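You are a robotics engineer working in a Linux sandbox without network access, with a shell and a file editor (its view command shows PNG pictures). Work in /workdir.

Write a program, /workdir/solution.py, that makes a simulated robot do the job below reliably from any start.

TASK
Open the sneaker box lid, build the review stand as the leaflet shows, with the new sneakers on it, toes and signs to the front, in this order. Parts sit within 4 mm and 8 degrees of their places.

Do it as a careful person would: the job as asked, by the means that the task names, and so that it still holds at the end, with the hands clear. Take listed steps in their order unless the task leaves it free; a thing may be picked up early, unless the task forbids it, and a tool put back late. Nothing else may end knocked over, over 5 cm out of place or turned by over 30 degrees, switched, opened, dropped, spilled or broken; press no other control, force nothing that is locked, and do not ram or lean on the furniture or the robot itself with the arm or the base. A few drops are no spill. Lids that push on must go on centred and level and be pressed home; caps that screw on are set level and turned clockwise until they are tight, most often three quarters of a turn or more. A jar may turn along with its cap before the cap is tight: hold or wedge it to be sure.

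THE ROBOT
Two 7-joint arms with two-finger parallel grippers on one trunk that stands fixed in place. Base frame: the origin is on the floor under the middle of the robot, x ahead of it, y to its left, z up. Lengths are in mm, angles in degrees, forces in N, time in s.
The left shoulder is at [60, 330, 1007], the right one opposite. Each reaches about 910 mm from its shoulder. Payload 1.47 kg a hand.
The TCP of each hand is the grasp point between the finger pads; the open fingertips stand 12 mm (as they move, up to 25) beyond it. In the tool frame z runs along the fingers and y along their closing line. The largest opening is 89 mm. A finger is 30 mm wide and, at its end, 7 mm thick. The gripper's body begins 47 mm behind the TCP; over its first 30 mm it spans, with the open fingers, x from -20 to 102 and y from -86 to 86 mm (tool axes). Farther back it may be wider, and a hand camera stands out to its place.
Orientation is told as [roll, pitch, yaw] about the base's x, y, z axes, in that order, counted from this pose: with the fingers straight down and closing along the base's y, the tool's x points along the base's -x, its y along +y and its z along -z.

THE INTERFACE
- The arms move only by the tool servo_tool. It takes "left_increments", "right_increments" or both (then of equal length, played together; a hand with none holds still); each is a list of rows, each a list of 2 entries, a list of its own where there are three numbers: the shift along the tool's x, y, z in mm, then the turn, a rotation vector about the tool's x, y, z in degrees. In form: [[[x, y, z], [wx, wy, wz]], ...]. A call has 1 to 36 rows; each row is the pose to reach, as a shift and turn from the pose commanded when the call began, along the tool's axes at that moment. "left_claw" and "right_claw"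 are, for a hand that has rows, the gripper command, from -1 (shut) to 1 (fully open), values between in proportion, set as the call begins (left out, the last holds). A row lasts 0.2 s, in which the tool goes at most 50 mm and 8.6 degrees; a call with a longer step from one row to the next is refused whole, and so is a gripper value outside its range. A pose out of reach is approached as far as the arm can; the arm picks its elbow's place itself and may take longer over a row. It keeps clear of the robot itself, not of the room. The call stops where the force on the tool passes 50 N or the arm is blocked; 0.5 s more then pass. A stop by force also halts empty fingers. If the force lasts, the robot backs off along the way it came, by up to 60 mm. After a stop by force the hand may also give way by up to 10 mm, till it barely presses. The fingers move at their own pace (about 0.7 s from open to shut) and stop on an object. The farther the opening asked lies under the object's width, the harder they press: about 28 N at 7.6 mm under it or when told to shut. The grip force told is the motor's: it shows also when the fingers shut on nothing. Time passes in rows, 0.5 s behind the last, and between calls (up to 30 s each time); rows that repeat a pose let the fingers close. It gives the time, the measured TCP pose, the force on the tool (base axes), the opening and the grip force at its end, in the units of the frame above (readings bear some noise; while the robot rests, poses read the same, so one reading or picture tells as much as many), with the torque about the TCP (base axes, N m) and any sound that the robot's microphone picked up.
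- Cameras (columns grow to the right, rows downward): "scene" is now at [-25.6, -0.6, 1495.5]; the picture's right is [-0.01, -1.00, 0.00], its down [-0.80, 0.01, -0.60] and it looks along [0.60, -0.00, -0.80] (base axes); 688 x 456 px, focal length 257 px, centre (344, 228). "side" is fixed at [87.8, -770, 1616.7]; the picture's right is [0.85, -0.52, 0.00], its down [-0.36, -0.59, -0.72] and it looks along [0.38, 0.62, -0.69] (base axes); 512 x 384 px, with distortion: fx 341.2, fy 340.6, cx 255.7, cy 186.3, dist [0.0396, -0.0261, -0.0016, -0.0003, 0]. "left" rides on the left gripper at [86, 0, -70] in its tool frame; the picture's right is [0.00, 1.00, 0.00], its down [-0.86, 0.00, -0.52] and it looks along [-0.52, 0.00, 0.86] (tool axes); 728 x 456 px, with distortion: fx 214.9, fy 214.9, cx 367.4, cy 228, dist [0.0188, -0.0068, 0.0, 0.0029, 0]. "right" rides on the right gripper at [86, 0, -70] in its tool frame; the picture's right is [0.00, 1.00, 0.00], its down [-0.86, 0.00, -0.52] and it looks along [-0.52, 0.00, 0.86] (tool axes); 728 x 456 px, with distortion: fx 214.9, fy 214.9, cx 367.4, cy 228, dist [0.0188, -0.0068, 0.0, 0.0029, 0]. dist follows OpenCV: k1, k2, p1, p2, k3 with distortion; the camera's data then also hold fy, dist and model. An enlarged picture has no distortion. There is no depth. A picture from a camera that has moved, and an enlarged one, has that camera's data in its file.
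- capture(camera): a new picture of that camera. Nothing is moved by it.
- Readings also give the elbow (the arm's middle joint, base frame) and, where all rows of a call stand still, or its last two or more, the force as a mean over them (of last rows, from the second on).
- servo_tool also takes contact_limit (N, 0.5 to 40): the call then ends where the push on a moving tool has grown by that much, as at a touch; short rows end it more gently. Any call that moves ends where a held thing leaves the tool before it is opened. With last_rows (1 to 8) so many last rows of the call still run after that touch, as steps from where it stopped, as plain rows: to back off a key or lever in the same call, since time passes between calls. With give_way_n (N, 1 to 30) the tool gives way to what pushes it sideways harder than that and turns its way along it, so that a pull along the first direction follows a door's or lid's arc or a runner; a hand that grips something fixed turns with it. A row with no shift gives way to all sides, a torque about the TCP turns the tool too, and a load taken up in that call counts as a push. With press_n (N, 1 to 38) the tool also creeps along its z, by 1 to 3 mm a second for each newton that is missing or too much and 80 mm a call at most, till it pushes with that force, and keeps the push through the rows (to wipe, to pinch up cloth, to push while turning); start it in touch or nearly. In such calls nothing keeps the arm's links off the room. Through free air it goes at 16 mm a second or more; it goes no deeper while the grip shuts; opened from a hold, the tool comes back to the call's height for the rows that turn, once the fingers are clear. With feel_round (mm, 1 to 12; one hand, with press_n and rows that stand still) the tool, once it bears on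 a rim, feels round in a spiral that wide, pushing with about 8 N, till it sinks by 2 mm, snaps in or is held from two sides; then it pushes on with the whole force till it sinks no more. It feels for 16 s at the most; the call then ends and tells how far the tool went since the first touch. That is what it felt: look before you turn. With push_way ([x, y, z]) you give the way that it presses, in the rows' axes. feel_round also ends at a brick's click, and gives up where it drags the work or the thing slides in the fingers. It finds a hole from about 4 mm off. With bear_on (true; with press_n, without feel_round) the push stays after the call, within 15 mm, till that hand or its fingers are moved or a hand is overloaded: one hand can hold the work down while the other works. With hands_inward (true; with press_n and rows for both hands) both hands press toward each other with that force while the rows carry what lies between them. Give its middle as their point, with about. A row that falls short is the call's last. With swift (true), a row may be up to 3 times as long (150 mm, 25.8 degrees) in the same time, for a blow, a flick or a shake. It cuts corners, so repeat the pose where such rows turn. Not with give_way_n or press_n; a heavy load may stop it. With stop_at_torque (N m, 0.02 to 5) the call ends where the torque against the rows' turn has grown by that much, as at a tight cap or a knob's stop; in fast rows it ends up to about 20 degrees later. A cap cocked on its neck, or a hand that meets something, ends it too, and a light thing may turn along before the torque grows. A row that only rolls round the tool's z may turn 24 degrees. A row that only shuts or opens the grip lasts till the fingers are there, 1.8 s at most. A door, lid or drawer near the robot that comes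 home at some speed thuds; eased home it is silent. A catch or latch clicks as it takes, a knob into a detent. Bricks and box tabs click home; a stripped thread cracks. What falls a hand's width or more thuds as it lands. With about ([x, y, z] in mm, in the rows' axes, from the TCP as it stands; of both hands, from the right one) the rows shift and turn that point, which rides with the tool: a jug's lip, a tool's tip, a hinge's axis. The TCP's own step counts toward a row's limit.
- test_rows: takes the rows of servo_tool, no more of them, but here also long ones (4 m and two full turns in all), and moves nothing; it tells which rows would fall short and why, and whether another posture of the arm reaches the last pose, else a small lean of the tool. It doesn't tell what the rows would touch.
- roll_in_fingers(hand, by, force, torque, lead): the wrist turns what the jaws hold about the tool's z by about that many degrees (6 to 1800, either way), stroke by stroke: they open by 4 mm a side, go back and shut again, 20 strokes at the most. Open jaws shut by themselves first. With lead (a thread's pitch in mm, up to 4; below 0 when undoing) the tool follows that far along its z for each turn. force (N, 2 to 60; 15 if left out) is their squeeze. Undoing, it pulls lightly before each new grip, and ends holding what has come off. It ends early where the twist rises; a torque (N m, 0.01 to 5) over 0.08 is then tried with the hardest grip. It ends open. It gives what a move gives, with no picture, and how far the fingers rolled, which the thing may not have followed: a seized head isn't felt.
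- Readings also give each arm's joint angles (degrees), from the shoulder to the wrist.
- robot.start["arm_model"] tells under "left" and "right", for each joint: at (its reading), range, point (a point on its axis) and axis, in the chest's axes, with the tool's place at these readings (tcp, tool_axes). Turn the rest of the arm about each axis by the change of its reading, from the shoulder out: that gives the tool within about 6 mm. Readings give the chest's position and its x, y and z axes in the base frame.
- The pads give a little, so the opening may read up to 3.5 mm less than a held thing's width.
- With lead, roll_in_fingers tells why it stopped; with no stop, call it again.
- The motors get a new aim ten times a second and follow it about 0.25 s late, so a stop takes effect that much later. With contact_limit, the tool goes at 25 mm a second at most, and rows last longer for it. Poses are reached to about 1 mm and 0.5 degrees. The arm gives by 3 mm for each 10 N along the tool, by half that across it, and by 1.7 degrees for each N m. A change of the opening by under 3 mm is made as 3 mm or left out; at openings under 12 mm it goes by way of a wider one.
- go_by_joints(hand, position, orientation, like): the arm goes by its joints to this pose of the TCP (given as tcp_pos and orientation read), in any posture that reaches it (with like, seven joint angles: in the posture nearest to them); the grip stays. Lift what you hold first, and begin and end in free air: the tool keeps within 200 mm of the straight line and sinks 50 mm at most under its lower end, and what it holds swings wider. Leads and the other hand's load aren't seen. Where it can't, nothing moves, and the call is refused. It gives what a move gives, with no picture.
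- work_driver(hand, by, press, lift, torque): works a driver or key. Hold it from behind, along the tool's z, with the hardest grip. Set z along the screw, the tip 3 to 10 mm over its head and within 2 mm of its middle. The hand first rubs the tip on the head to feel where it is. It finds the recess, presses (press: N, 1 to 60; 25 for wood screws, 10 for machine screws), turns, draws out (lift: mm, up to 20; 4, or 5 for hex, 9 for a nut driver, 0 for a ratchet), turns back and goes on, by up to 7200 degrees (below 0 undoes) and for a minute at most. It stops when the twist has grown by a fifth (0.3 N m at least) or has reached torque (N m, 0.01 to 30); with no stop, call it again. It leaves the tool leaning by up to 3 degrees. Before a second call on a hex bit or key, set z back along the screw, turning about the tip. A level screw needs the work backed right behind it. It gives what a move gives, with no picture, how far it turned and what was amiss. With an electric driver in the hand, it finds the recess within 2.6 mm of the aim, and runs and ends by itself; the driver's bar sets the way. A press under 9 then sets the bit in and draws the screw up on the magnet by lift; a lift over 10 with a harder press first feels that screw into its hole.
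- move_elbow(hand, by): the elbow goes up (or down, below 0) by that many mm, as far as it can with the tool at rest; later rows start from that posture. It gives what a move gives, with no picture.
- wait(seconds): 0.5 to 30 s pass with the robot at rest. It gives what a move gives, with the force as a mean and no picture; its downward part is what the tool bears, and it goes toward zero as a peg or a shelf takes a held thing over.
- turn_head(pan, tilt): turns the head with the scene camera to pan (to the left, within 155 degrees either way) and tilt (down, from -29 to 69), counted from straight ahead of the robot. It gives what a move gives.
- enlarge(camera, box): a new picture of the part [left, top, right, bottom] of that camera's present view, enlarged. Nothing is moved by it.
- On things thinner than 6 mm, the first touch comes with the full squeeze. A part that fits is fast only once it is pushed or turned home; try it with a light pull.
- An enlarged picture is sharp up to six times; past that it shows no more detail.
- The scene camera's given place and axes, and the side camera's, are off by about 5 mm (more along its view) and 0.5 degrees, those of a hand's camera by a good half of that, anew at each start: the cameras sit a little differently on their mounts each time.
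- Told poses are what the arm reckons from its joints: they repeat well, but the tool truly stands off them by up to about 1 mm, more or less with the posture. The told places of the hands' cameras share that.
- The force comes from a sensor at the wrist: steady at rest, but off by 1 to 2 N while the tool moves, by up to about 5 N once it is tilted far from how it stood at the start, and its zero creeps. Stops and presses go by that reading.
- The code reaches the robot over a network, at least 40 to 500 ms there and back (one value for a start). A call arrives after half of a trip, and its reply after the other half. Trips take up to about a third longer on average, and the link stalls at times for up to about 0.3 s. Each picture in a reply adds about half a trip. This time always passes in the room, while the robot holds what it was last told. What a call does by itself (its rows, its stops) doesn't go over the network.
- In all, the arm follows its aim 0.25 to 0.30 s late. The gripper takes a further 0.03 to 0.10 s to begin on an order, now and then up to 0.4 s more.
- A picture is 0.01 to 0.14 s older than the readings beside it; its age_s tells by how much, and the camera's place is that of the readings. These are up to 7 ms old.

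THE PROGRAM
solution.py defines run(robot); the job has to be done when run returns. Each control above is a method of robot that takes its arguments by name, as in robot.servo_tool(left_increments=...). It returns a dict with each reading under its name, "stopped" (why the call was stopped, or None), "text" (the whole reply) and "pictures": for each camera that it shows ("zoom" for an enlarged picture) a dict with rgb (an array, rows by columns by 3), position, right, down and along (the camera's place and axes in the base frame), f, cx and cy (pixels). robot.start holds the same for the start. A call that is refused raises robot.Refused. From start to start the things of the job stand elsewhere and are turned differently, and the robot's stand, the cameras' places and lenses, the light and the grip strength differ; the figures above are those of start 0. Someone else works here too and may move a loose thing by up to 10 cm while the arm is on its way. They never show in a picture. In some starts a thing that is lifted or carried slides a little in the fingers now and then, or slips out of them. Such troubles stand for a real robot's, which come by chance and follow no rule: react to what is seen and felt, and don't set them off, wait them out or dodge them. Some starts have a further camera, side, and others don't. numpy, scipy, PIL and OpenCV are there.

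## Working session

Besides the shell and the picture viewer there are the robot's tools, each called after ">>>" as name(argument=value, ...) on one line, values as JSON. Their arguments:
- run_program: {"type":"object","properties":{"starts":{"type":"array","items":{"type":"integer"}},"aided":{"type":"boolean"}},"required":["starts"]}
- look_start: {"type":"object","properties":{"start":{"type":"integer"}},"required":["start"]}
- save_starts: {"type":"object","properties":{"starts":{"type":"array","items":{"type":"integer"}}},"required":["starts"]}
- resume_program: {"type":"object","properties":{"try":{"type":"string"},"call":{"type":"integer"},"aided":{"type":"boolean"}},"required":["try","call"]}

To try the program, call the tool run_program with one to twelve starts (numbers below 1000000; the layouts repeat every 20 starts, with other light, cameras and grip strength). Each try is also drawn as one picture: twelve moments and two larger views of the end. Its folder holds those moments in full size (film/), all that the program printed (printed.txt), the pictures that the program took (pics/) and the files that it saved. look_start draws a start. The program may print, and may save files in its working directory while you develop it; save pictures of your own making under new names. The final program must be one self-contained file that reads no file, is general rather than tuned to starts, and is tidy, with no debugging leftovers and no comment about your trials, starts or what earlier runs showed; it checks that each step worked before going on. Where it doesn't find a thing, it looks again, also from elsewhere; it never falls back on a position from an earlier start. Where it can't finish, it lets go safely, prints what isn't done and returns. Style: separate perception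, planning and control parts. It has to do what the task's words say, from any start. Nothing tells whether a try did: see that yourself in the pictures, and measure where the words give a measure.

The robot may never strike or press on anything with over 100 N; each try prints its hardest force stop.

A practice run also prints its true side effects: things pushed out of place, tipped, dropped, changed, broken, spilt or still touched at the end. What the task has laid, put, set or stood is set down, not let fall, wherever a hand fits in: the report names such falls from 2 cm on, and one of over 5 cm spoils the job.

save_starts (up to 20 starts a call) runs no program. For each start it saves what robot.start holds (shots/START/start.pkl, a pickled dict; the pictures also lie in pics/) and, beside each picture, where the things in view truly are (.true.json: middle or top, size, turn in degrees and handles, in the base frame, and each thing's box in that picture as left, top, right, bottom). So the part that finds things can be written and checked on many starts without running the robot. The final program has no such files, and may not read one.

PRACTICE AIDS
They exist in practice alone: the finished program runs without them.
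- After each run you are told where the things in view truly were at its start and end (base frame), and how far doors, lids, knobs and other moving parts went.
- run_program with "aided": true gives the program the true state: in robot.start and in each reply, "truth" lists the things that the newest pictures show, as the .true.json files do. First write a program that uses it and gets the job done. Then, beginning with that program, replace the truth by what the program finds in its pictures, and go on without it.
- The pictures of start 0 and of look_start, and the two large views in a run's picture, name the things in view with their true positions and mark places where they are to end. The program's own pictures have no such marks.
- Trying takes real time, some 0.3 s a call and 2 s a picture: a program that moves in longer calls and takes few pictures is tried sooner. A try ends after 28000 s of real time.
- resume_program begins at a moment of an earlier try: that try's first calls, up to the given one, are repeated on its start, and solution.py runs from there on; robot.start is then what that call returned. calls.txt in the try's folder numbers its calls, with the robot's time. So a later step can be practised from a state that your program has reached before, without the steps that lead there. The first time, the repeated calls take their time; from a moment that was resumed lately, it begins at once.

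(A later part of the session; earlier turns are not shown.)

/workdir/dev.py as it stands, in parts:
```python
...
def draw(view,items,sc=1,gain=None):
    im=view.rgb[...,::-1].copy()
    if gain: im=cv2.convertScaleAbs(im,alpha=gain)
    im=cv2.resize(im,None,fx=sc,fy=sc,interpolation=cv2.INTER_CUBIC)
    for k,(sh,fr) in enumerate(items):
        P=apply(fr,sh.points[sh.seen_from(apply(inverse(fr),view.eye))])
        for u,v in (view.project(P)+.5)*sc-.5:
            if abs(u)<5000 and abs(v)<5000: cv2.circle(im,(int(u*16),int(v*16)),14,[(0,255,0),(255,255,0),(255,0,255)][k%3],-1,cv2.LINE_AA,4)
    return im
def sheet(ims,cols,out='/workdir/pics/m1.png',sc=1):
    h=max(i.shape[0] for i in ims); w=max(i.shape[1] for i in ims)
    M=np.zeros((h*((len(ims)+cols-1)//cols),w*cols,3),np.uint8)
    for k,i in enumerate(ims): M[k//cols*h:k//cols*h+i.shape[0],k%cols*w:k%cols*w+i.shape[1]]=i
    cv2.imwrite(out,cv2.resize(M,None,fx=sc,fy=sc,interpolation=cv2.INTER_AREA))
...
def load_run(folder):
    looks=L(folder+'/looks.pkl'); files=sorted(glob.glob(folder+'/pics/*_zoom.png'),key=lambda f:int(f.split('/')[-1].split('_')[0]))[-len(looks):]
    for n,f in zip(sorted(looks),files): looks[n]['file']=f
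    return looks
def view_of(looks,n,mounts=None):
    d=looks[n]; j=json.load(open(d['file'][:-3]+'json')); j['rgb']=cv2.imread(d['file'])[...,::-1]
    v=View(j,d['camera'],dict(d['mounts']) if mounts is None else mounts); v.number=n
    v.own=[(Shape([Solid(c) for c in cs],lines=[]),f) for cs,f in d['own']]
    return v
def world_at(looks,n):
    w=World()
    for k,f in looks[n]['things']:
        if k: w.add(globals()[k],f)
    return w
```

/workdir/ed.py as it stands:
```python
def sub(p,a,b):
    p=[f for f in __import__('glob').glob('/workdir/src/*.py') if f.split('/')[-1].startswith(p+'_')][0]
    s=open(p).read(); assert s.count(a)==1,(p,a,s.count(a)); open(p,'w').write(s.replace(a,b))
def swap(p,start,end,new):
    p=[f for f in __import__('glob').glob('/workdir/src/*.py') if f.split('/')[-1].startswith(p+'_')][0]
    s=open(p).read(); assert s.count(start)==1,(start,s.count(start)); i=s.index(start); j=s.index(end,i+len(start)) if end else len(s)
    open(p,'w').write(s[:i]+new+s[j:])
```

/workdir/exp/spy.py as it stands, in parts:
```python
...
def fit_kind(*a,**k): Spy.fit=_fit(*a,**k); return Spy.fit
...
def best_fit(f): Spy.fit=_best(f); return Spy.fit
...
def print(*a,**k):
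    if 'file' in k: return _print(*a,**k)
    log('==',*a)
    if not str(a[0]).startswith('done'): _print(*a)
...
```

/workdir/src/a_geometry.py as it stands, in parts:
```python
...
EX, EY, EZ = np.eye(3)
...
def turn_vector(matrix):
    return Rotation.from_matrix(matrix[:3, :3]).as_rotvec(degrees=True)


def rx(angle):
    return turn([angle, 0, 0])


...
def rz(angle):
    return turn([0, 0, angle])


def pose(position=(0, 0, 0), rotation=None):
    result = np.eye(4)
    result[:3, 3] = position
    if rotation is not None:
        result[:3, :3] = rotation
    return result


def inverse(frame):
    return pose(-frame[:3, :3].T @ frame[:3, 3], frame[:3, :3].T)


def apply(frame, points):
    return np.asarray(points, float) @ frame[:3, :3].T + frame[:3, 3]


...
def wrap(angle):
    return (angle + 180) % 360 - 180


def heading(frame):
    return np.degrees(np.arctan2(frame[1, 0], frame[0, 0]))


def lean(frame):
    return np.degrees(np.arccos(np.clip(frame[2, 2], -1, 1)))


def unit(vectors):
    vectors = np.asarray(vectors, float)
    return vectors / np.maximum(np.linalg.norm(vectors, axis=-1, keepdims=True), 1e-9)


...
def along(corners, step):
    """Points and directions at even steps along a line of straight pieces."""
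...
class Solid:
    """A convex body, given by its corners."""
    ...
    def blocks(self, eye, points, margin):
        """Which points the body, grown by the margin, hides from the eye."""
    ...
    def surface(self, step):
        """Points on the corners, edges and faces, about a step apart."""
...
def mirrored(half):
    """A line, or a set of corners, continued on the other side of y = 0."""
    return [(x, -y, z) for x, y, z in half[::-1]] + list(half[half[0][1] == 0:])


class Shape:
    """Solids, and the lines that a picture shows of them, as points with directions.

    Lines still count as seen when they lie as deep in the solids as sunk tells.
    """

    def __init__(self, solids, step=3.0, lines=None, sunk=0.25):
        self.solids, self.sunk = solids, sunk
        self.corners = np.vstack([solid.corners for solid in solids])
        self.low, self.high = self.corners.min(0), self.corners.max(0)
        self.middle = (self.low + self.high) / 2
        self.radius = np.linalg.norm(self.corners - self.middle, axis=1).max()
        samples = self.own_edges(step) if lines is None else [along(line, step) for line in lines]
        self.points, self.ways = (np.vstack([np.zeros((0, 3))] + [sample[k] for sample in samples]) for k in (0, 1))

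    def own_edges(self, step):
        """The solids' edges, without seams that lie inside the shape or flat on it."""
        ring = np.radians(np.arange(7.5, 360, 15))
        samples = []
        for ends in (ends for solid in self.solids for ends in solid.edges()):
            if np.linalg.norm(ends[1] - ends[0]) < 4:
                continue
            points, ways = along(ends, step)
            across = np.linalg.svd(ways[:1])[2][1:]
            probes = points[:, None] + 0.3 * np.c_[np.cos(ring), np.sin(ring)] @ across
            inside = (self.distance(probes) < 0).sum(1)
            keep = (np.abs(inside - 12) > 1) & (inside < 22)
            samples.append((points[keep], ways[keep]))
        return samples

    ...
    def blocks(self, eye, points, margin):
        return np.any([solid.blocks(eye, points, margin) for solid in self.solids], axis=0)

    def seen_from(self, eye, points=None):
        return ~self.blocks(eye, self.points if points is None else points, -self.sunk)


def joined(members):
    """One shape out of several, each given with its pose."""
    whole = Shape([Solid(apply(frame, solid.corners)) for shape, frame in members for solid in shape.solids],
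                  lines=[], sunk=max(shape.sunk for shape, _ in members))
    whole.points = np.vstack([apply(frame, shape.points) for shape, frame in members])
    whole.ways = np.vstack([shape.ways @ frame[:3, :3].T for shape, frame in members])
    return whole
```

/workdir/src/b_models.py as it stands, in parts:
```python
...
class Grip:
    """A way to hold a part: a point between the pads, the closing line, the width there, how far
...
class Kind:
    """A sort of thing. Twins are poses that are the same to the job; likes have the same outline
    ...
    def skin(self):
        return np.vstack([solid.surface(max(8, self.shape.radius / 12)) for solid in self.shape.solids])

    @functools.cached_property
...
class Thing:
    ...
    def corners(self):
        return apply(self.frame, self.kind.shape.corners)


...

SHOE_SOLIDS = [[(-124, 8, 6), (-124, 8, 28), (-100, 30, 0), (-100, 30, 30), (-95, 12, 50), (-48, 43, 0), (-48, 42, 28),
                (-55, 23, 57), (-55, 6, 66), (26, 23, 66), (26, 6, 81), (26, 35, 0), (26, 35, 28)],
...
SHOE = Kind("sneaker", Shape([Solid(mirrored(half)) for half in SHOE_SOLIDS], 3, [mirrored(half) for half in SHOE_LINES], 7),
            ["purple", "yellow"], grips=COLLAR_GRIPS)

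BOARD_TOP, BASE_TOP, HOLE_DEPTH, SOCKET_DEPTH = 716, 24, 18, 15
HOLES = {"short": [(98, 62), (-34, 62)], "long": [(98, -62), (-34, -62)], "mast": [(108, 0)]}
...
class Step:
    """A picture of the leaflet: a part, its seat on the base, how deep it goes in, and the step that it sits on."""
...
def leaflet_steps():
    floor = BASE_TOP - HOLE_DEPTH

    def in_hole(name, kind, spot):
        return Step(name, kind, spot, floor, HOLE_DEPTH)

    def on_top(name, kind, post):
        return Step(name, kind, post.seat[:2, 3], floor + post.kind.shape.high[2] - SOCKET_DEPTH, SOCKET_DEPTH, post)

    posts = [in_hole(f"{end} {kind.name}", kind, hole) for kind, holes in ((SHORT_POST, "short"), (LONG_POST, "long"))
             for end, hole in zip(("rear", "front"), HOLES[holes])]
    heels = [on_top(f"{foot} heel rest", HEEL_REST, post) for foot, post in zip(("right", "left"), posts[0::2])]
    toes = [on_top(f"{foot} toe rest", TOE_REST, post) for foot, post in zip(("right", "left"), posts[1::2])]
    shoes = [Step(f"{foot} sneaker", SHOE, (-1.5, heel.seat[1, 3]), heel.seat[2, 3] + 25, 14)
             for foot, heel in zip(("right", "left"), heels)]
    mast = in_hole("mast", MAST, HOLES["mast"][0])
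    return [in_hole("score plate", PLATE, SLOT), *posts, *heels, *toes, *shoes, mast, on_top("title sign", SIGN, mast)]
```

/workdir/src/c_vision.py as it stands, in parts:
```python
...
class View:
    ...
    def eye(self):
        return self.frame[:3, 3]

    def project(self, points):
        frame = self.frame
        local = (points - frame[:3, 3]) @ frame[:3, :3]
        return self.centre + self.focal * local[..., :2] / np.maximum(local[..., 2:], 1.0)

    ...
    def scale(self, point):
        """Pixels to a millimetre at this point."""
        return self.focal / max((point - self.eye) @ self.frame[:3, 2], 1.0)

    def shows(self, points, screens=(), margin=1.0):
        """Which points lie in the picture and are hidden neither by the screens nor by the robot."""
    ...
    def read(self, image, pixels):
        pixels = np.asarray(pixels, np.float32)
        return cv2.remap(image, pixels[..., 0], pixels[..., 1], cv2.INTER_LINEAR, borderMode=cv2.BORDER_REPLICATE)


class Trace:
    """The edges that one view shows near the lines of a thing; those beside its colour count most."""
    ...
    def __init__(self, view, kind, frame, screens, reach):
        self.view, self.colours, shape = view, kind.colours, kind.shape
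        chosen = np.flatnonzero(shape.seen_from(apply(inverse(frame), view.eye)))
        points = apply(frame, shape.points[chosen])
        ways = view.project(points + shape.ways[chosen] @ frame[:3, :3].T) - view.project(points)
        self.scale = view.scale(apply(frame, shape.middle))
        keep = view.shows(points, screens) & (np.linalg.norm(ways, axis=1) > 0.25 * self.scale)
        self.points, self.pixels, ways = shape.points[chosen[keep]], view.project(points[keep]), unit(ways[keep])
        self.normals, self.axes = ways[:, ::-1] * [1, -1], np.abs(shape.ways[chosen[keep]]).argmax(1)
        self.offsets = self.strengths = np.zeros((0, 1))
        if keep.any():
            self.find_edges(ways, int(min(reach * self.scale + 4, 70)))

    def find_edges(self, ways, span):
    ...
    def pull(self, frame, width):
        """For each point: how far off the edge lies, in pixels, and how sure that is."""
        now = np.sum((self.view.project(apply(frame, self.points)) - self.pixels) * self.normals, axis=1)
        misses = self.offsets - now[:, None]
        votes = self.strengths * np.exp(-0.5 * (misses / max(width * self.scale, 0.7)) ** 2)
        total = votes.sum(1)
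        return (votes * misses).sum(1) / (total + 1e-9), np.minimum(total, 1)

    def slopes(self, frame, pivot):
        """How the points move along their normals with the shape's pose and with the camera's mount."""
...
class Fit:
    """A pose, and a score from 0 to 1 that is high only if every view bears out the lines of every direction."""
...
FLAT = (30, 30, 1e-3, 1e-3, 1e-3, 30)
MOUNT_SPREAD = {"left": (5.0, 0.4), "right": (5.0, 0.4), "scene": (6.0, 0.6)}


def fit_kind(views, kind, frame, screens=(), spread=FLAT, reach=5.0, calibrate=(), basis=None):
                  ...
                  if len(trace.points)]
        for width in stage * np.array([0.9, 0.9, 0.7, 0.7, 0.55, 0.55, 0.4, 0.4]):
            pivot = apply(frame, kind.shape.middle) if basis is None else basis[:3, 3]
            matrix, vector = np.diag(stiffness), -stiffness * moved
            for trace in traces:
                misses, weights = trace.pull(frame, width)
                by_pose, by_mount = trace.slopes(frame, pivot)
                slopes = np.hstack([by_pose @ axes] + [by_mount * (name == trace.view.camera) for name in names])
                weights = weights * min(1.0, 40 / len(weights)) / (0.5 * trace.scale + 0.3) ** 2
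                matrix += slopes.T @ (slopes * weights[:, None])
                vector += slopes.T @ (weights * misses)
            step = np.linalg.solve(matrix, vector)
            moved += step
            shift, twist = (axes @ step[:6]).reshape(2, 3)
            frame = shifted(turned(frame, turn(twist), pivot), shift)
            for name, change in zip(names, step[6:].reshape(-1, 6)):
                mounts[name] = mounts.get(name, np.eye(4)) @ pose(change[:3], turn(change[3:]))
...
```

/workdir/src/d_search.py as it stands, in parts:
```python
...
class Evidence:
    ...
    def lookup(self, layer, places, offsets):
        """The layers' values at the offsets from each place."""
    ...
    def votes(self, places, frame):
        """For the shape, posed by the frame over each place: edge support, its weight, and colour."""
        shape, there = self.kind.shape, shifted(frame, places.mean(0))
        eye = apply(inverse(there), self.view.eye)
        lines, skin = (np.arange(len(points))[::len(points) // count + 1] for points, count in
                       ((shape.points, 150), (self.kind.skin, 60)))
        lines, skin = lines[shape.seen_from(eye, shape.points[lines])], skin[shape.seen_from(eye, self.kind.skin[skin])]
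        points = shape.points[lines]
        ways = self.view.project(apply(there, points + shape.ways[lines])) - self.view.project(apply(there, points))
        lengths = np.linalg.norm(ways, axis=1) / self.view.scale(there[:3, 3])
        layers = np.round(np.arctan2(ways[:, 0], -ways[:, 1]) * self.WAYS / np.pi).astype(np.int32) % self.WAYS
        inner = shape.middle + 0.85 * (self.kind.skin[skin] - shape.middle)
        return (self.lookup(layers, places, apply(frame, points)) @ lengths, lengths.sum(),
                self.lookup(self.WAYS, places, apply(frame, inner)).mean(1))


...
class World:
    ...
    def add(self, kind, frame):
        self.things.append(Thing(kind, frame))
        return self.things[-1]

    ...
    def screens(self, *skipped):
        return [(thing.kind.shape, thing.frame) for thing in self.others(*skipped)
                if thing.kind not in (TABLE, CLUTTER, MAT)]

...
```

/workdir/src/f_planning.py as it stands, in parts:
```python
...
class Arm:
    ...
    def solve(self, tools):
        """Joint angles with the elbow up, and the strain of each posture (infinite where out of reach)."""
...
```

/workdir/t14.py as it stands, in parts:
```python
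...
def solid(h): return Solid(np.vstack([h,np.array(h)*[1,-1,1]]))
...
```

View /workdir/pics/m1.png

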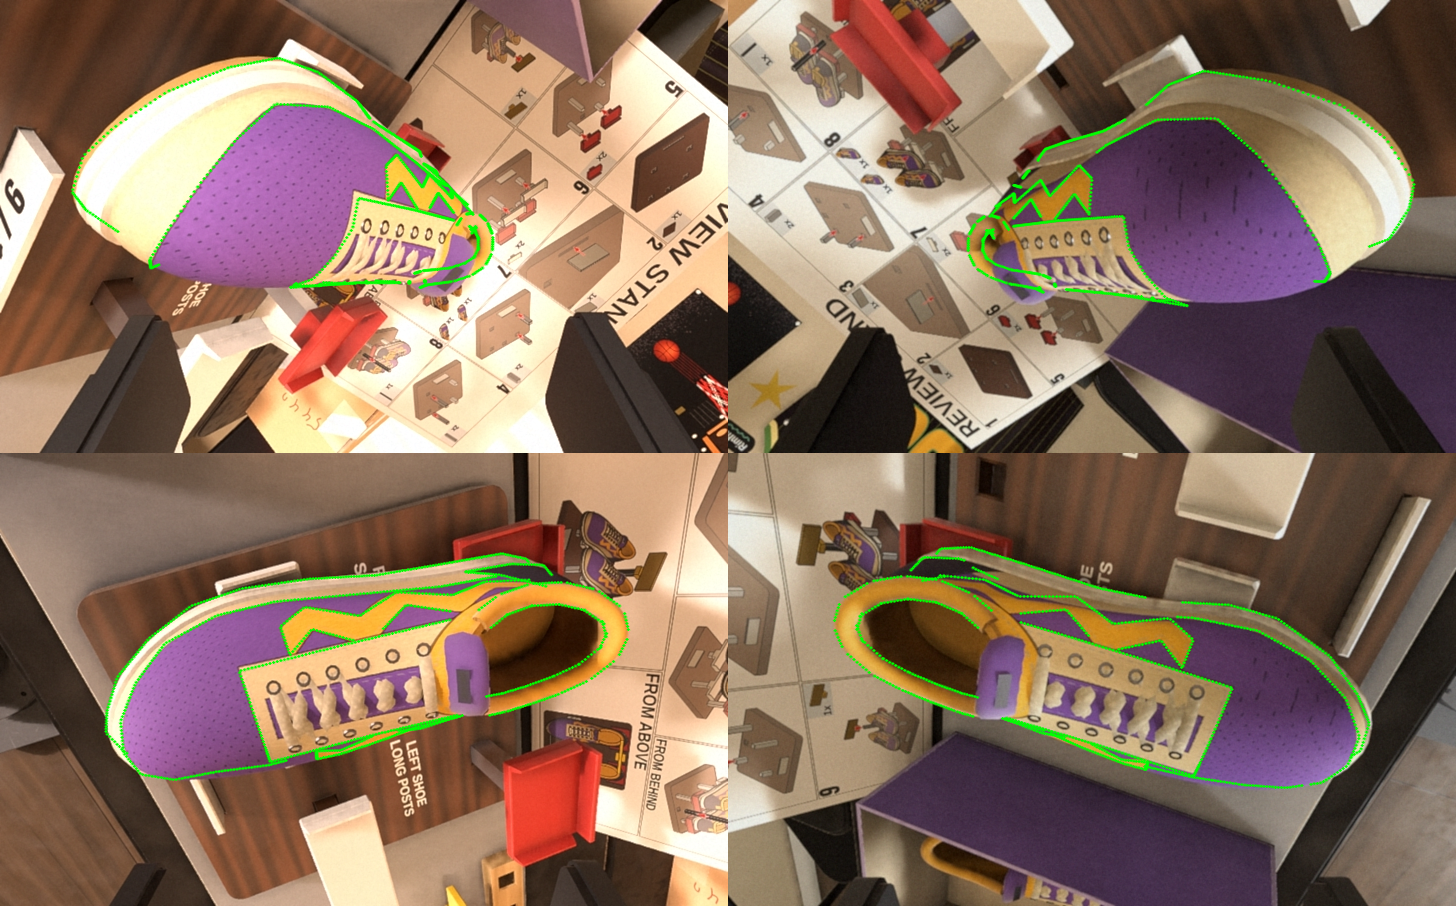

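```bash
cd /workdir && python3 - <<'E'
from ed import *
swap('a','class Shape:','    def own_edges','''class Shape:
    """Solids, and the lines that a picture shows of them, as points with directions.

    Lines still count as seen when they lie as deep in the solids as sunk tells. A line with a bulge
    is one side of a round tube: it shows that far beside its points.
    """

    def __init__(self, solids, step=3.0, lines=None, sunk=0.25, bulges=None):
        self.solids, self.sunk = solids, sunk
        self.corners = np.vstack([solid.corners for solid in solids])
        self.low, self.high = self.corners.min(0), self.corners.max(0)
        self.middle = (self.low + self.high) / 2
        self.radius = np.linalg.norm(self.corners - self.middle, axis=1).max()
        samples = self.own_edges(step) if lines is None else [along(line, step) for line in lines]
        self.points, self.ways = (np.vstack([np.zeros((0, 3))] + [sample[k] for sample in samples]) for k in (0, 1))
        self.bulges = np.repeat(bulges, [len(points) for points, _ in samples]) if bulges else 0 * self.points[:, 0]

''')
swap('a','    def seen_from','def joined','''    def lines_from(self, eye, most=10000):
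        """The points and directions of the lines as they show to the eye."""
        points, ways, bulges = (values[::len(values) // most + 1] for values in (self.points, self.ways, self.bulges))
        points = points + bulges[:, None] * unit(np.cross(ways, points - eye))
        seen = ~self.blocks(eye, points, -self.sunk) | (bulges != 0)
        return points[seen], ways[seen]


''')
sub('a','''    return whole
''','''    whole.bulges = np.concatenate([shape.bulges for shape, _ in members])
    return whole
''')
swap('b','SHOE_SOLIDS = ','BOARD_TOP, BASE_TOP','''# A right sneaker, toe toward -x. The seams, the collar and the bulk are given for one side.
SOLE = [(124.5, 0, 4), (121, -14, 4.5), (112.5, -25.5, 5), (96.5, -30.5, 2.5), (23, -31, 1), (-11, -34.5, 1),
        (-42, -42.5, 2), (-65, -43.5, 4.5), (-93, -36, 11), (-112, -24.5, 12.5), (-122, -14.5, 16), (-125, -2, 17.5),
        (-120.5, 9, 17), (-109.5, 22, 15), (-90.5, 34, 10.5), (-67.5, 42.5, 5), (-42.5, 44, 4), (-10, 40.5, 3),
        (27, 35, 1), (66, 32, 3), (98, 30, 4), (113, 24, 5), (121, 12.5, 4), (124.5, 0, 4)]
MUDGUARD = [(73, -30.5, 42), (38, -29, 46), (9, -30.5, 43), (-29.5, -38, 32.5), (-57.5, -40, 26), (-83, -35, 25.5),
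            (-101.5, -27, 36), (-112, -15.5, 43), (-114, -2.5, 44.5), (-109.5, 10.5, 41.5), (-99, 22.5, 35),
            (-82, 33.5, 26.5), (-57, 39.5, 26.5), (-30.5, 40, 33), (9.5, 35.5, 41), (42.5, 31, 44), (73, 28.5, 41)]
SEAMS = [[(-54.7, 0, 63.1), (-54.7, 12.5, 62), (-54.7, 22.3, 56.7), (-8, 22.3, 60.8), (36, 22.5, 66.8)],
         [(-5.6, 23, 60.8), (-20.8, 29.8, 52.5), (-33.1, 23.5, 57.7), (-33, 33.1, 47.9), (-20.3, 37.1, 43.1),
          (0.1, 30.5, 54.1), (20.7, 34, 45.5), (42.2, 29.5, 56.8), (62.8, 29.2, 48), (80.6, 27, 56.7)],
         [(7, 24.3, 61.1), (20.9, 30.2, 55.2), (37.8, 24.9, 63.9)],
         [(124.2, 0, 23.5), (120, 12.6, 23.5), (111, 23, 23), (91.7, 28.1, 23.3), (65.6, 30, 23.3), (74.6, 28.7, 41.2),
          (85.2, 23.9, 62.5)]]
COLLAR = [(109.5, 0, 80.7), (107.6, 8.5, 78.8), (98.7, 16.8, 74.3), (87.4, 21.5, 69.7), (74, 23.6, 67.1),
          (59.7, 23, 68), (48.6, 20.1, 71.3)]
BULK = [(-60, 40, 0), (-10, 33, 0), (25, 30, 0), (110, 20, 0), (-123, 7, 31), (-102, 13, 51), (-78, 15, 58), (-10, 8, 72),
        (24, 8, 79), (50, 24, 72), (74, 28, 68), (100, 20, 76), (113, 7, 83)]
TONGUE = [(26, 19, 66), (42, 19, 66), (33, 17, 87), (42, 15, 90)]


def sneaker(name, foot):
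    """A sneaker is held by the wall of its collar; foot is 1 for the right one and -1 for the left."""
    lines = ([np.multiply(line, (1, foot, 1)) for line in (SOLE, MUDGUARD)]
             + [np.multiply(line, (1, side, 1)) for line in SEAMS for side in (1, -1)])
    hull = np.vstack(lines + [mirrored(BULK)])
    solids = [Solid(hull[(hull[:, 0] > low) & (hull[:, 0] < high)]) for low, high in ((-126, -7), (-21, 39), (20, 126))]
    shape = Shape(solids + [Solid(mirrored(TONGUE))], 4, lines + 2 * [mirrored(COLLAR)], 2.5, [0] * len(lines) + [4.5, -4.5])
    grips = [Grip((x, side * (34.9 - 0.15 * x), z), rz(-5.5 * side) @ rx(5.5 * side) @ EY, 8, (14,), way_in=-tilt)
             for x, z, tilt in ((66, 52, 0), (74, 56, 15), (82, 60, 30), (84, 64, 40)) for side in (1, -1)]
    return Kind(name, shape, ["purple", "yellow"], grips=grips)


SHOES = (sneaker("right sneaker", 1), sneaker("left sneaker", -1))

''')
sub('b','''        return np.vstack([solid.surface(max(8, self.shape.radius / 12)) for solid in self.shape.solids])
''','''        step = max(8, self.shape.radius / 12)
        points = np.vstack([self.shape.corners] + [solid.surface(step) for solid in self.shape.solids])
        return points[np.unique(np.round(2 * points / step), axis=0, return_index=True)[1]]
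''')
sub('b','''    shoes = [Step(f"{foot} sneaker", SHOE, (-1.5, heel.seat[1, 3]), heel.seat[2, 3] + 25, 14)
             for foot, heel in zip(("right", "left"), heels)]
''','''    shoes = [Step(kind.name, kind, (-1.5, heel.seat[1, 3]), heel.seat[2, 3] + 25, 14) for kind, heel in zip(SHOES, heels)]
''')
swap('c','''        self.view, self.colours, shape = view''','''        self.offsets = self.strengths''','''        self.view, self.colours, self.scale = view, kind.colours, view.scale(apply(frame, kind.shape.middle))
        points, ways = kind.shape.lines_from(apply(inverse(frame), view.eye))
        pixels = view.project(apply(frame, points))
        runs = view.project(apply(frame, points + ways)) - pixels
        keep = view.shows(apply(frame, points), screens) & (np.linalg.norm(runs, axis=1) > 0.25 * self.scale)
        self.points, self.pixels, self.axes = points[keep], pixels[keep], np.abs(ways[keep]).argmax(1)
        self.normals = unit(runs[keep])[:, ::-1] * [1, -1]
''')
sub('c','self.find_edges(ways, int(','self.find_edges(unit(runs[keep]), int(')
sub('c','''weights = weights * min(1.0, 40 / len(weights)) / (0.5 * trace.scale + 0.3) ** 2''','''weights *= TRUST[trace.view.camera] * min(1.0, 40 / len(weights)) / (0.5 * trace.scale + 0.3) ** 2''')
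sub('c','''"scene": (6.0, 0.6)}
''','''"scene": (6.0, 0.6)}
TRUST = {"left": 1.0, "right": 1.0, "scene": 0.5}
''')
swap('d','''        lines, skin = (np.arange(len(points))''','''        return (self.lookup(layers''','''        points, ways = shape.lines_from(eye, 150)
        runs = self.view.project(apply(there, points + ways)) - self.view.project(apply(there, points))
        lengths = np.linalg.norm(runs, axis=1) / self.view.scale(there[:3, 3])
        layers = np.round(np.arctan2(runs[:, 0], -runs[:, 1]) * self.WAYS / np.pi).astype(np.int32) % self.WAYS
        skin = self.kind.skin[::len(self.kind.skin) // 60 + 1]
        inner = shape.middle + 0.85 * (skin[~shape.blocks(eye, skin, -shape.sunk)] - shape.middle)
''')
s=open('dev.py').read()
s=s.replace("P=apply(fr,sh.points[sh.seen_from(apply(inverse(fr),view.eye))])","P=apply(fr,sh.lines_from(apply(inverse(fr),view.eye))[0])").replace("if k: w.add(globals()[k],f)","if k: w.add(KIND_OF(k),f)")
s+='''
def KIND_OF(k): return {'SHOE':SHOES[0],'RSHOE':SHOES[0],'LSHOE':SHOES[1]}.get(k) or globals()[k]
def true_err(truth,name,frame):
    t=[t for t in truth if t['name'].startswith(name)][0]
    return f"ERR{apply(frame,[0,0,44])-t['centre']} yaw {wrap(heading(frame)-t['yaw']-180):.1f} tilt {lean(frame):.1f}/{t['tilt']}"
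'''
open('dev.py','w').write(s)
E
cat > t26.py <<'E'
from dev import *
import time
for k in SHOES: print(k.name,[len(s.normals) for s in k.shape.solids],len(k.skin),len(k.shape.points),[round(lean(r)) for r in k.rests],k.shape.middle)
looks=load_run('runs/021_start2'); ims=[]
print([n for n in looks if n<140])
for (a,b),foot in (((290,291),0),((315,316),1),((319,320),1)):
    h=[h for h in looks[a]['hands'].values() if h[3]][0]; W=world_at(looks,a)
    if a==319: h=(h[0],0,[q for q in looks[315]['hands'].values() if q[3]][0][2])
    vs=[view_of(looks,n) for n in (a,b)]
    for v in vs: v.own=[o for o in v.own if not np.allclose(o[1],[q for q in looks[a]['hands'].values() if q[3]][0][0]@[q for q in looks[a]['hands'].values() if q[3]][0][2])]
    for kind in SHOES:
      for reach in (2,6):
        t=time.time(); f=fit_kind(vs,kind,h[0]@h[2],W.screens(),(4,3,4,3,4,4),reach,basis=h[0]); d=inverse(h[0]@h[2])@f.frame
        print(a,kind.name,reach,f'{f.score:.2f}',f.count,d[:3,3],turn_vector(d),true_err(looks[b]['truth'],('right trail','left trail')[foot],f.frame),round(time.time()-t,2))
        if kind is SHOES[foot] and reach==6 and a!=319: ims+=[draw(v,[(kind.shape,f.frame)]) for v in vs]
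sheet(ims,2)
E
python3 t26.py
```

```text
right sneaker [86, 46, 58, 8] 1313 544 [0, 94, 95, 164] [-0.25  0.25 45.  ]
left sneaker [86, 46, 58, 8] 1322 544 [0, 93, 94, 164] [-0.25 -0.25 45.  ]
[5, 9, 12, 15, 19, 23, 24, 30, 34, 37, 41, 44, 45, 49, 50, 57, 61, 62, 69, 77, 78, 88, 89, 95, 103, 104, 111, 112, 118, 126, 127, 132, 133, 137]
290 right sneaker 2 0.28 486 [ 1.01 -0.14 -0.84] [-0.62 -0.22 -0.28] ERR[2.39 2.67 2.29] yaw -1.1 tilt 0.6/3 0.06
290 right sneaker 6 0.31 491 [ 0.85 -2.95 -2.53] [-2.1  -2.3   1.22] ERR[0.61 0.98 0.55] yaw 0.5 tilt 3.0/3 0.06
290 left sneaker 2 0.28 504 [ 0.62 -0.94  0.54] [-2.41  0.2  -0.66] ERR[2.34 3.26 3.63] yaw -1.5 tilt 2.5/3 0.06
290 left sneaker 6 0.30 498 [ 1.7  -0.21  1.04] [-1.09 -1.79 -0.64] ERR[1.88 2.97 4.15] yaw -1.4 tilt 1.9/3 0.06
315 right sneaker 2 0.30 477 [-0.6  -1.07  2.78] [-1.66  0.19  0.43] ERR[-1.   -0.94  1.81] yaw 1.1 tilt 2.0/1 0.06
315 right sneaker 6 0.28 554 [ -1.62  -2.11 -12.3 ] [-1.27 -1.48  2.06] ERR[ -3.29  -2.4  -13.27] yaw 2.8 tilt 2.2/1 0.06
315 left sneaker 2 0.34 470 [-1.94  1.09  2.48] [ 0.01  1.46 -0.25] ERR[-1.37 -0.07  1.51] yaw 0.4 tilt 1.5/1 0.06
315 left sneaker 6 0.27 527 [-2.86  0.82 -9.38] [-0.5  -0.37  1.19] ERR[ -3.69  -0.03 -10.34] yaw 1.9 tilt 0.9/1 0.06
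319 right sneaker 2 0.29 456 [-1.9  -2.01 -0.23] [-1.45  1.02  0.41] ERR[-1.34 -1.46 -1.41] yaw 0.3 tilt 10.7/11 0.06
319 right sneaker 6 0.29 512 [ -4.33  -1.16 -11.79] [-1.08 -0.14  1.27] ERR[ -3.12  -2.39 -13.26] yaw 1.3 tilt 11.2/11 0.06
319 left sneaker 2 0.42 385 [-1.98 -1.01  4.17] [-2.39  2.   -1.21] ERR[-1.22  0.77  2.75] yaw -1.4 tilt 11.0/11 0.05
319 left sneaker 6 0.28 432 [-7.    1.75 -4.1 ] [-0.85  2.55 -0.04] ERR[-4.72  1.26 -6.15] yaw -0.3 tilt 9.4/11 0.06
```

View /workdir/pics/m1.png

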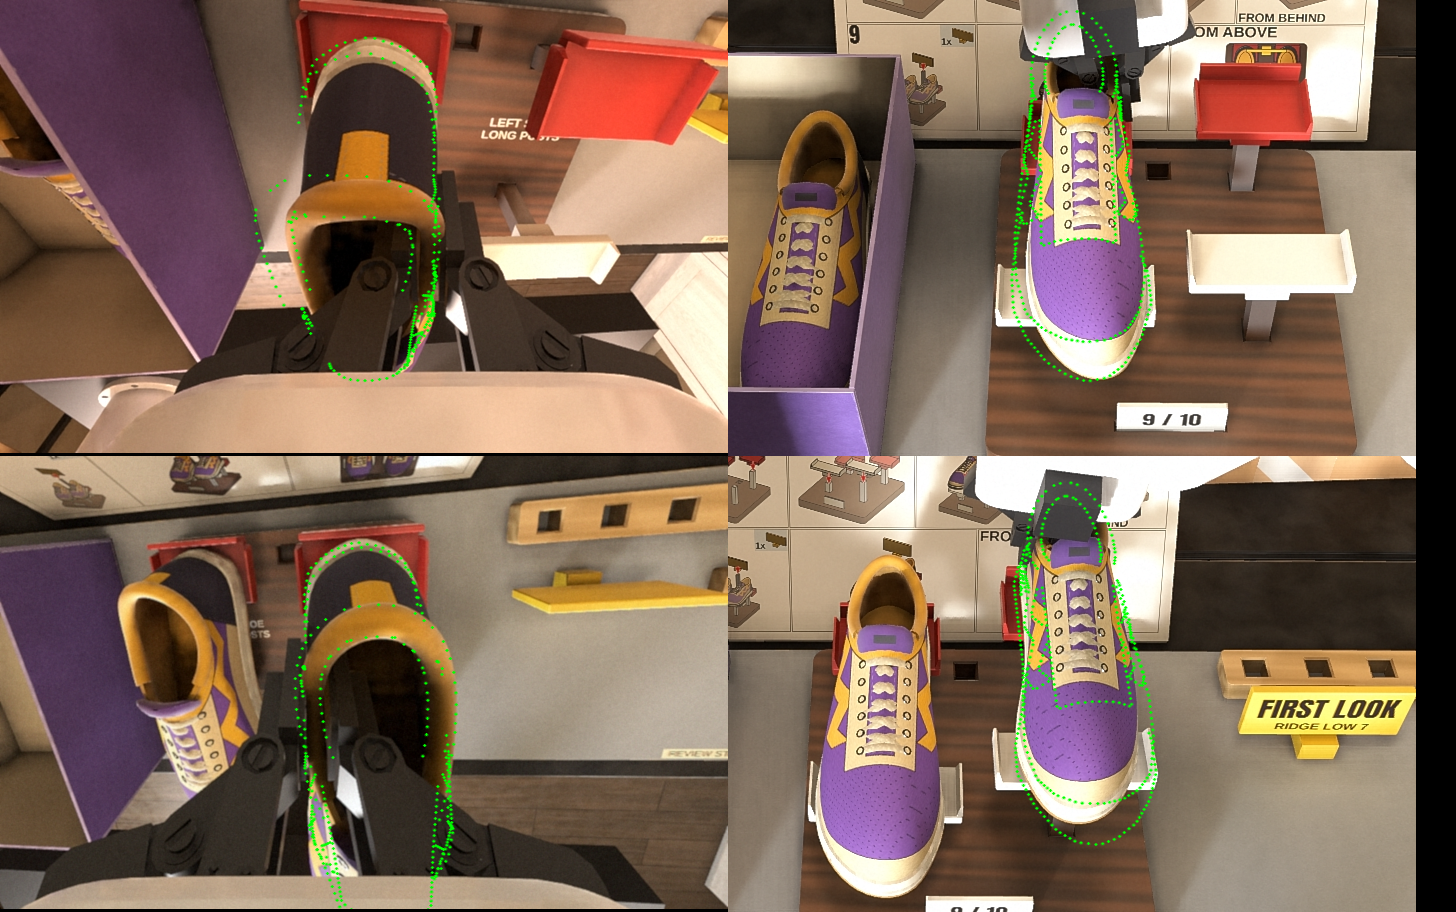

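```bash
cd /workdir && cat > t26.py <<'E'
from dev import *
looks=load_run('runs/021_start2'); ims=[]
def squashed(kind,hold,s):
    A=inverse(hold)@np.diag([1,s,1,1])@hold
    sh=joined([(kind.shape,A)]); sh.ways=unit(sh.ways)
    return Kind(kind.name,sh,kind.colours)
for (a,b),foot in (((290,291),0),((315,316),1),((319,320),1)):
    h0=h=[h for h in looks[a]['hands'].values() if h[3]][0]; W=world_at(looks,a)
    if a==319: h=(h[0],0,[q for q in looks[315]['hands'].values() if q[3]][0][2])
    vs=[view_of(looks,n) for n in (a,b)]
    for v in vs: v.own=[o for o in v.own if not np.allclose(o[1],h0[0]@h0[2])]
    best=None; print(h0[1])
    for s in (.72,.76,.8,.82,.84,.86,.88,.92):
        kind=squashed(SHOES[foot],h[2],s)
        f=best_fit(fit_kind(vs,kind,h[0]@h[2],W.screens(),(4,3,4,3,4,4),reach,basis=h[0]) for reach in (2,4,6)); d=inverse(h[0]@h[2])@f.frame
        print(a,s,f'{f.score:.2f}',f.count,d[:3,3],turn_vector(d),true_err(looks[b]['truth'],('right trail','left trail')[foot],f.frame))
        if best is None or f.score>best[0].score: best=f,kind
    if a!=319: ims+=[draw(v,[(best[1].shape,best[0].frame)]) for v in vs]
sheet(ims,2)
E
python3 t26.py
```

```text
7.1
290 0.72 0.36 548 [-1.49 -1.5   0.56] [-1.    0.74 -0.  ] ERR[0.64 1.6  3.69] yaw -0.8 tilt 1.4/3
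290 0.76 0.37 550 [-0.77 -1.24  0.67] [-0.44  0.65  0.58] ERR[1.28 1.44 3.8 ] yaw -0.2 tilt 1.0/3
290 0.8 0.41 547 [ 1.06  2.06 -1.38] [ 1.05 -2.36 -0.85] ERR[0.79 3.6  1.72] yaw -1.7 tilt 2.4/3
290 0.82 0.45 540 [ 0.25  1.09 -1.93] [ 0.97 -2.26 -0.51] ERR[0.06 2.68 1.17] yaw -1.3 tilt 2.3/3
290 0.84 0.51 530 [-0.77 -1.86 -2.02] [-0.21 -1.89  0.33] ERR[-0.68  0.63  1.1 ] yaw -0.5 tilt 1.7/3
290 0.86 0.55 528 [-0.12 -1.97 -2.06] [-0.18 -2.12  0.5 ] ERR[-0.2   0.5   1.06] yaw -0.3 tilt 1.9/3
290 0.88 0.42 534 [-0.51 -2.73 -3.01] [-0.28 -0.53  0.74] ERR[ 0.63 -0.18  0.13] yaw -0.1 tilt 0.4/3
290 0.92 0.43 524 [-2.73 -3.04 -3.94] [-0.06  0.05  0.43] ERR[-1.14 -0.66 -0.79] yaw -0.4 tilt 0.3/3
7.7
315 0.72 0.46 508 [1.36 1.06 2.06] [ 0.93 -0.08 -0.33] ERR[ 0.75 -0.78  1.1 ] yaw 0.4 tilt 0.7/1
315 0.76 0.47 508 [-1.26  1.26  2.23] [ 0.82  1.16 -0.55] ERR[-0.92 -0.53  1.26] yaw 0.1 tilt 1.2/1
315 0.8 0.47 493 [-1.16  1.28  2.24] [ 0.76  1.15 -0.44] ERR[-0.82 -0.45  1.28] yaw 0.3 tilt 1.2/1
315 0.82 0.49 500 [-0.62 -2.03  3.53] [-2.45  0.71 -0.8 ] ERR[-0.6  -1.28  2.54] yaw -0.1 tilt 2.8/1
315 0.84 0.55 498 [-2.66 -1.16  3.44] [-1.56  1.99 -0.55] ERR[-1.67 -1.11  2.45] yaw 0.1 tilt 2.7/1
315 0.86 0.57 495 [-4.41  0.67  3.82] [-0.62  2.87 -0.81] ERR[-2.75 -0.02  2.81] yaw -0.1 tilt 3.0/1
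315 0.88 0.40 493 [-4.65  0.92  1.09] [-0.24  2.47 -0.65] ERR[-3.31 -0.08  0.09] yaw 0.0 tilt 2.5/1
315 0.92 0.36 502 [-4.75  1.58 -2.32] [-0.31  1.93 -0.67] ERR[-3.82  0.61 -3.3 ] yaw 0.0 tilt 2.0/1
7.7
319 0.72 0.46 449 [1.01 1.22 2.07] [ 1.11  0.04 -0.17] ERR[0.51 0.11 0.99] yaw -0.1 tilt 9.6/11
319 0.76 0.47 444 [-0.06  1.64  2.05] [ 1.24  0.63 -0.25] ERR[-0.11  0.41  0.85] yaw -0.3 tilt 9.0/11
319 0.8 0.49 428 [ 0.94 -1.1   3.39] [-1.51 -0.17 -0.85] ERR[ 0.11 -0.05  2.3 ] yaw -0.8 tilt 11.5/11
319 0.82 0.49 423 [-0.08 -1.03  3.25] [-1.53  0.44 -0.57] ERR[-0.42  0.02  2.07] yaw -0.6 tilt 11.1/11
319 0.84 0.54 419 [-4.18 -0.2   4.48] [-0.56  2.95 -0.33] ERR[-2.73  0.2   2.94] yaw -0.7 tilt 8.9/11
319 0.86 0.57 405 [-4.78  0.93  4.8 ] [-0.02  3.31 -0.41] ERR[-3.1   0.94  3.12] yaw -0.8 tilt 8.3/11
319 0.88 0.39 427 [-2.57  2.02 -0.18] [ 0.82  1.18 -0.26] ERR[-1.89  0.79 -1.7 ] yaw -0.4 tilt 8.9/11
319 0.92 0.36 425 [-5.35  2.16 -2.03] [ 0.5   2.27 -0.38] ERR[-3.57  0.92 -3.85] yaw -0.6 tilt 8.4/11
```

View /workdir/pics/m1.png

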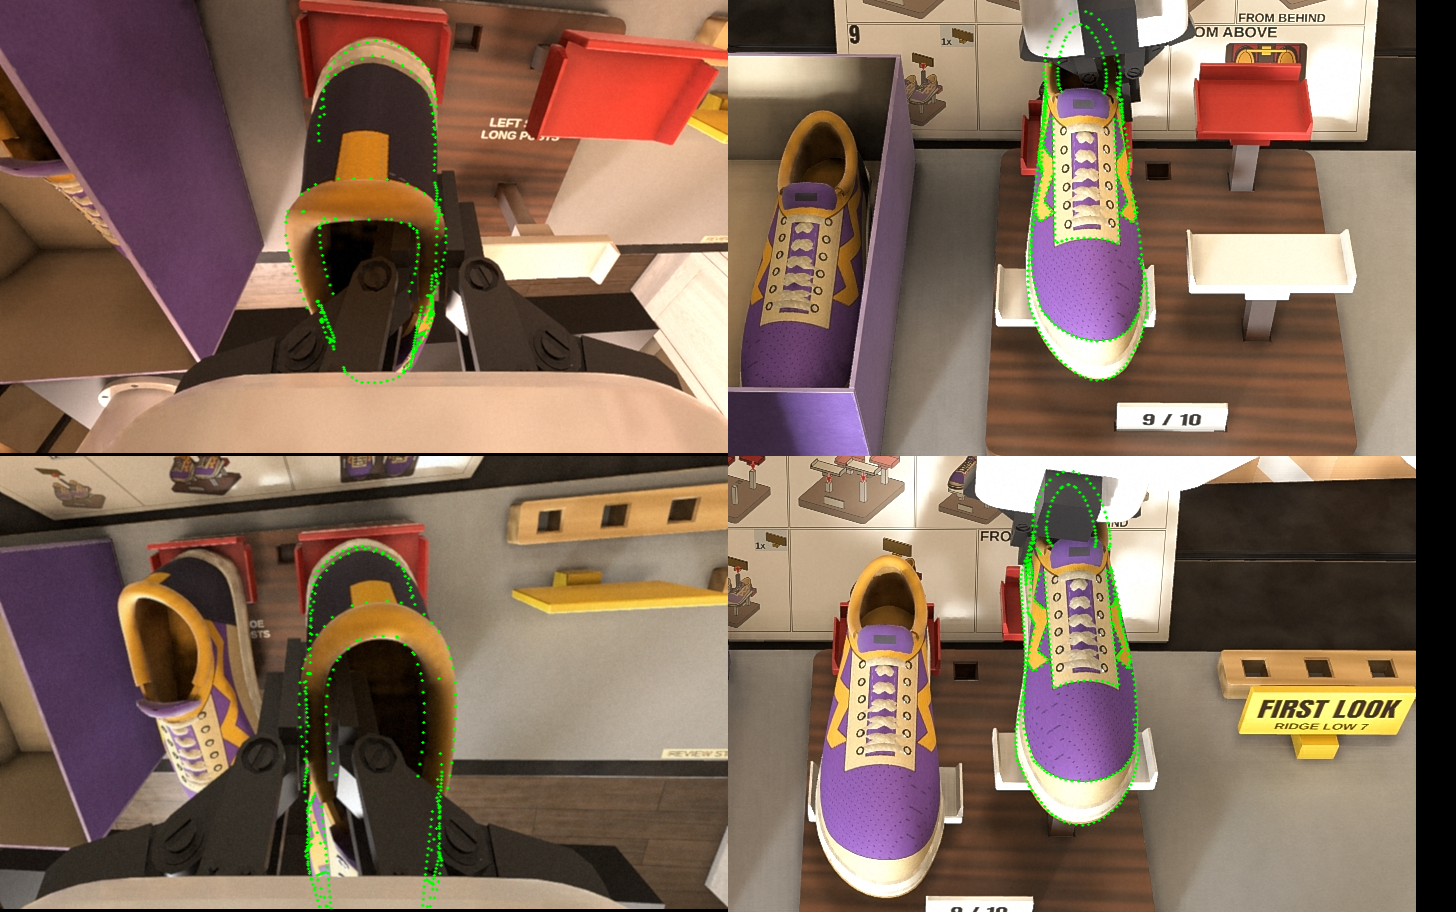

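```bash
cd /workdir && cat > t27.py <<'E'
from dev import *
looks=load_run('runs/021_start2'); ims=[]
np.set_printoptions(precision=3)
for (a,b),foot in (((290,291),0),((315,316),1),((319,320),1)):
    h0=h=[h for h in looks[a]['hands'].values() if h[3]][0]; W=world_at(looks,a)
    if a==319: h=(h[0],0,[q for q in looks[315]['hands'].values() if q[3]][0][2])
    vs=[view_of(looks,n) for n in (a,b)]
    for v in vs: v.own=[o for o in v.own if not np.allclose(o[1],h0[0]@h0[2])]
    A=np.diag([1,.85,1,1.]); T=h[0]; k0=SHOES[foot]; tot=np.zeros(12)
    for w in (4,4,3,3,2,2,1.5,1.5,1,1,1,.7,.7,.7,.5,.5):
        sh=joined([(k0.shape,A@h[2])]); sh.ways=unit(sh.ways); kind=Kind('s',sh,k0.colours); D=np.array([1/.04**2]*9+[1/16]*3); H=np.diag(D); g=-D*tot
        for v in vs:
            t=Trace(v,kind,T,W.screens(),2*w); m,wt=t.pull(T,w*.7); bp=t.slopes(T,T[:3,3])[0][:,:3]@T[:3,:3]
            J=np.c_[(bp[:,:,None]*t.points[:,None,:]).reshape(-1,9),bp]; wt=.4*wt/(.4*t.scale+.3)**2; H+=J.T@(J*wt[:,None]); g+=J.T@(wt*m)
        s=np.linalg.solve(H,g); tot+=s; B=np.eye(4); B[:3,:3]+=s[:9].reshape(3,3); B[:3,3]=s[9:]; A=B@A
    U,S,Vt=np.linalg.svd(A[:3,:3]); R=U@Vt
    print(a,'score',Fit(T,[Trace(v,kind,T,W.screens(),2) for v in vs]).score,'stretch\n',U@np.diag(S)@U.T,S,'rot',turn_vector(R),'t',A[:3,3],'shoe y in tool',h[2][:3,1])
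    print(true_err(looks[b]['truth'],('right trail','left trail')[foot],T@pose(A[:3,3],R)@h[2]))
    if a!=319: ims+=[draw(v,[(sh,T)]) for v in vs]
sheet(ims,2)
E
python3 t27.py
```

```text
290 score 0.5176244770507952 stretch
 [[ 1.008 -0.009 -0.005]
 [-0.009  0.868 -0.018]
 [-0.005 -0.018  0.954]] [1.009 0.958 0.864] rot [-0.124  1.067 -0.557] t [-1.531  0.45   1.164] shoe y in tool [ 0.096 -0.991 -0.095]
ERR[0.149 0.866 0.848] yaw -0.1 tilt 0.8/3
315 score 0.586823186092429 stretch
 [[0.988 0.    0.002]
 [0.    0.866 0.018]
 [0.002 0.018 1.008]] [1.01  0.988 0.864] rot [-0.99  -0.531  0.311] t [ 0.264 -0.517 -0.341] shoe y in tool [-0.117 -0.991  0.067]
ERR[-0.791 -0.371  0.647] yaw 0.2 tilt 1.3/1
319 score 0.5918639798961862 stretch
 [[ 0.985 -0.001  0.012]
 [-0.001  0.869  0.018]
 [ 0.012  0.018  1.002]] [1.01  0.979 0.866] rot [-0.251 -0.747  0.534] t [-0.119 -0.337  0.071] shoe y in tool [-0.117 -0.991  0.067]
ERR[-0.952  0.544 -0.385] yaw -0.6 tilt 9.8/11
```

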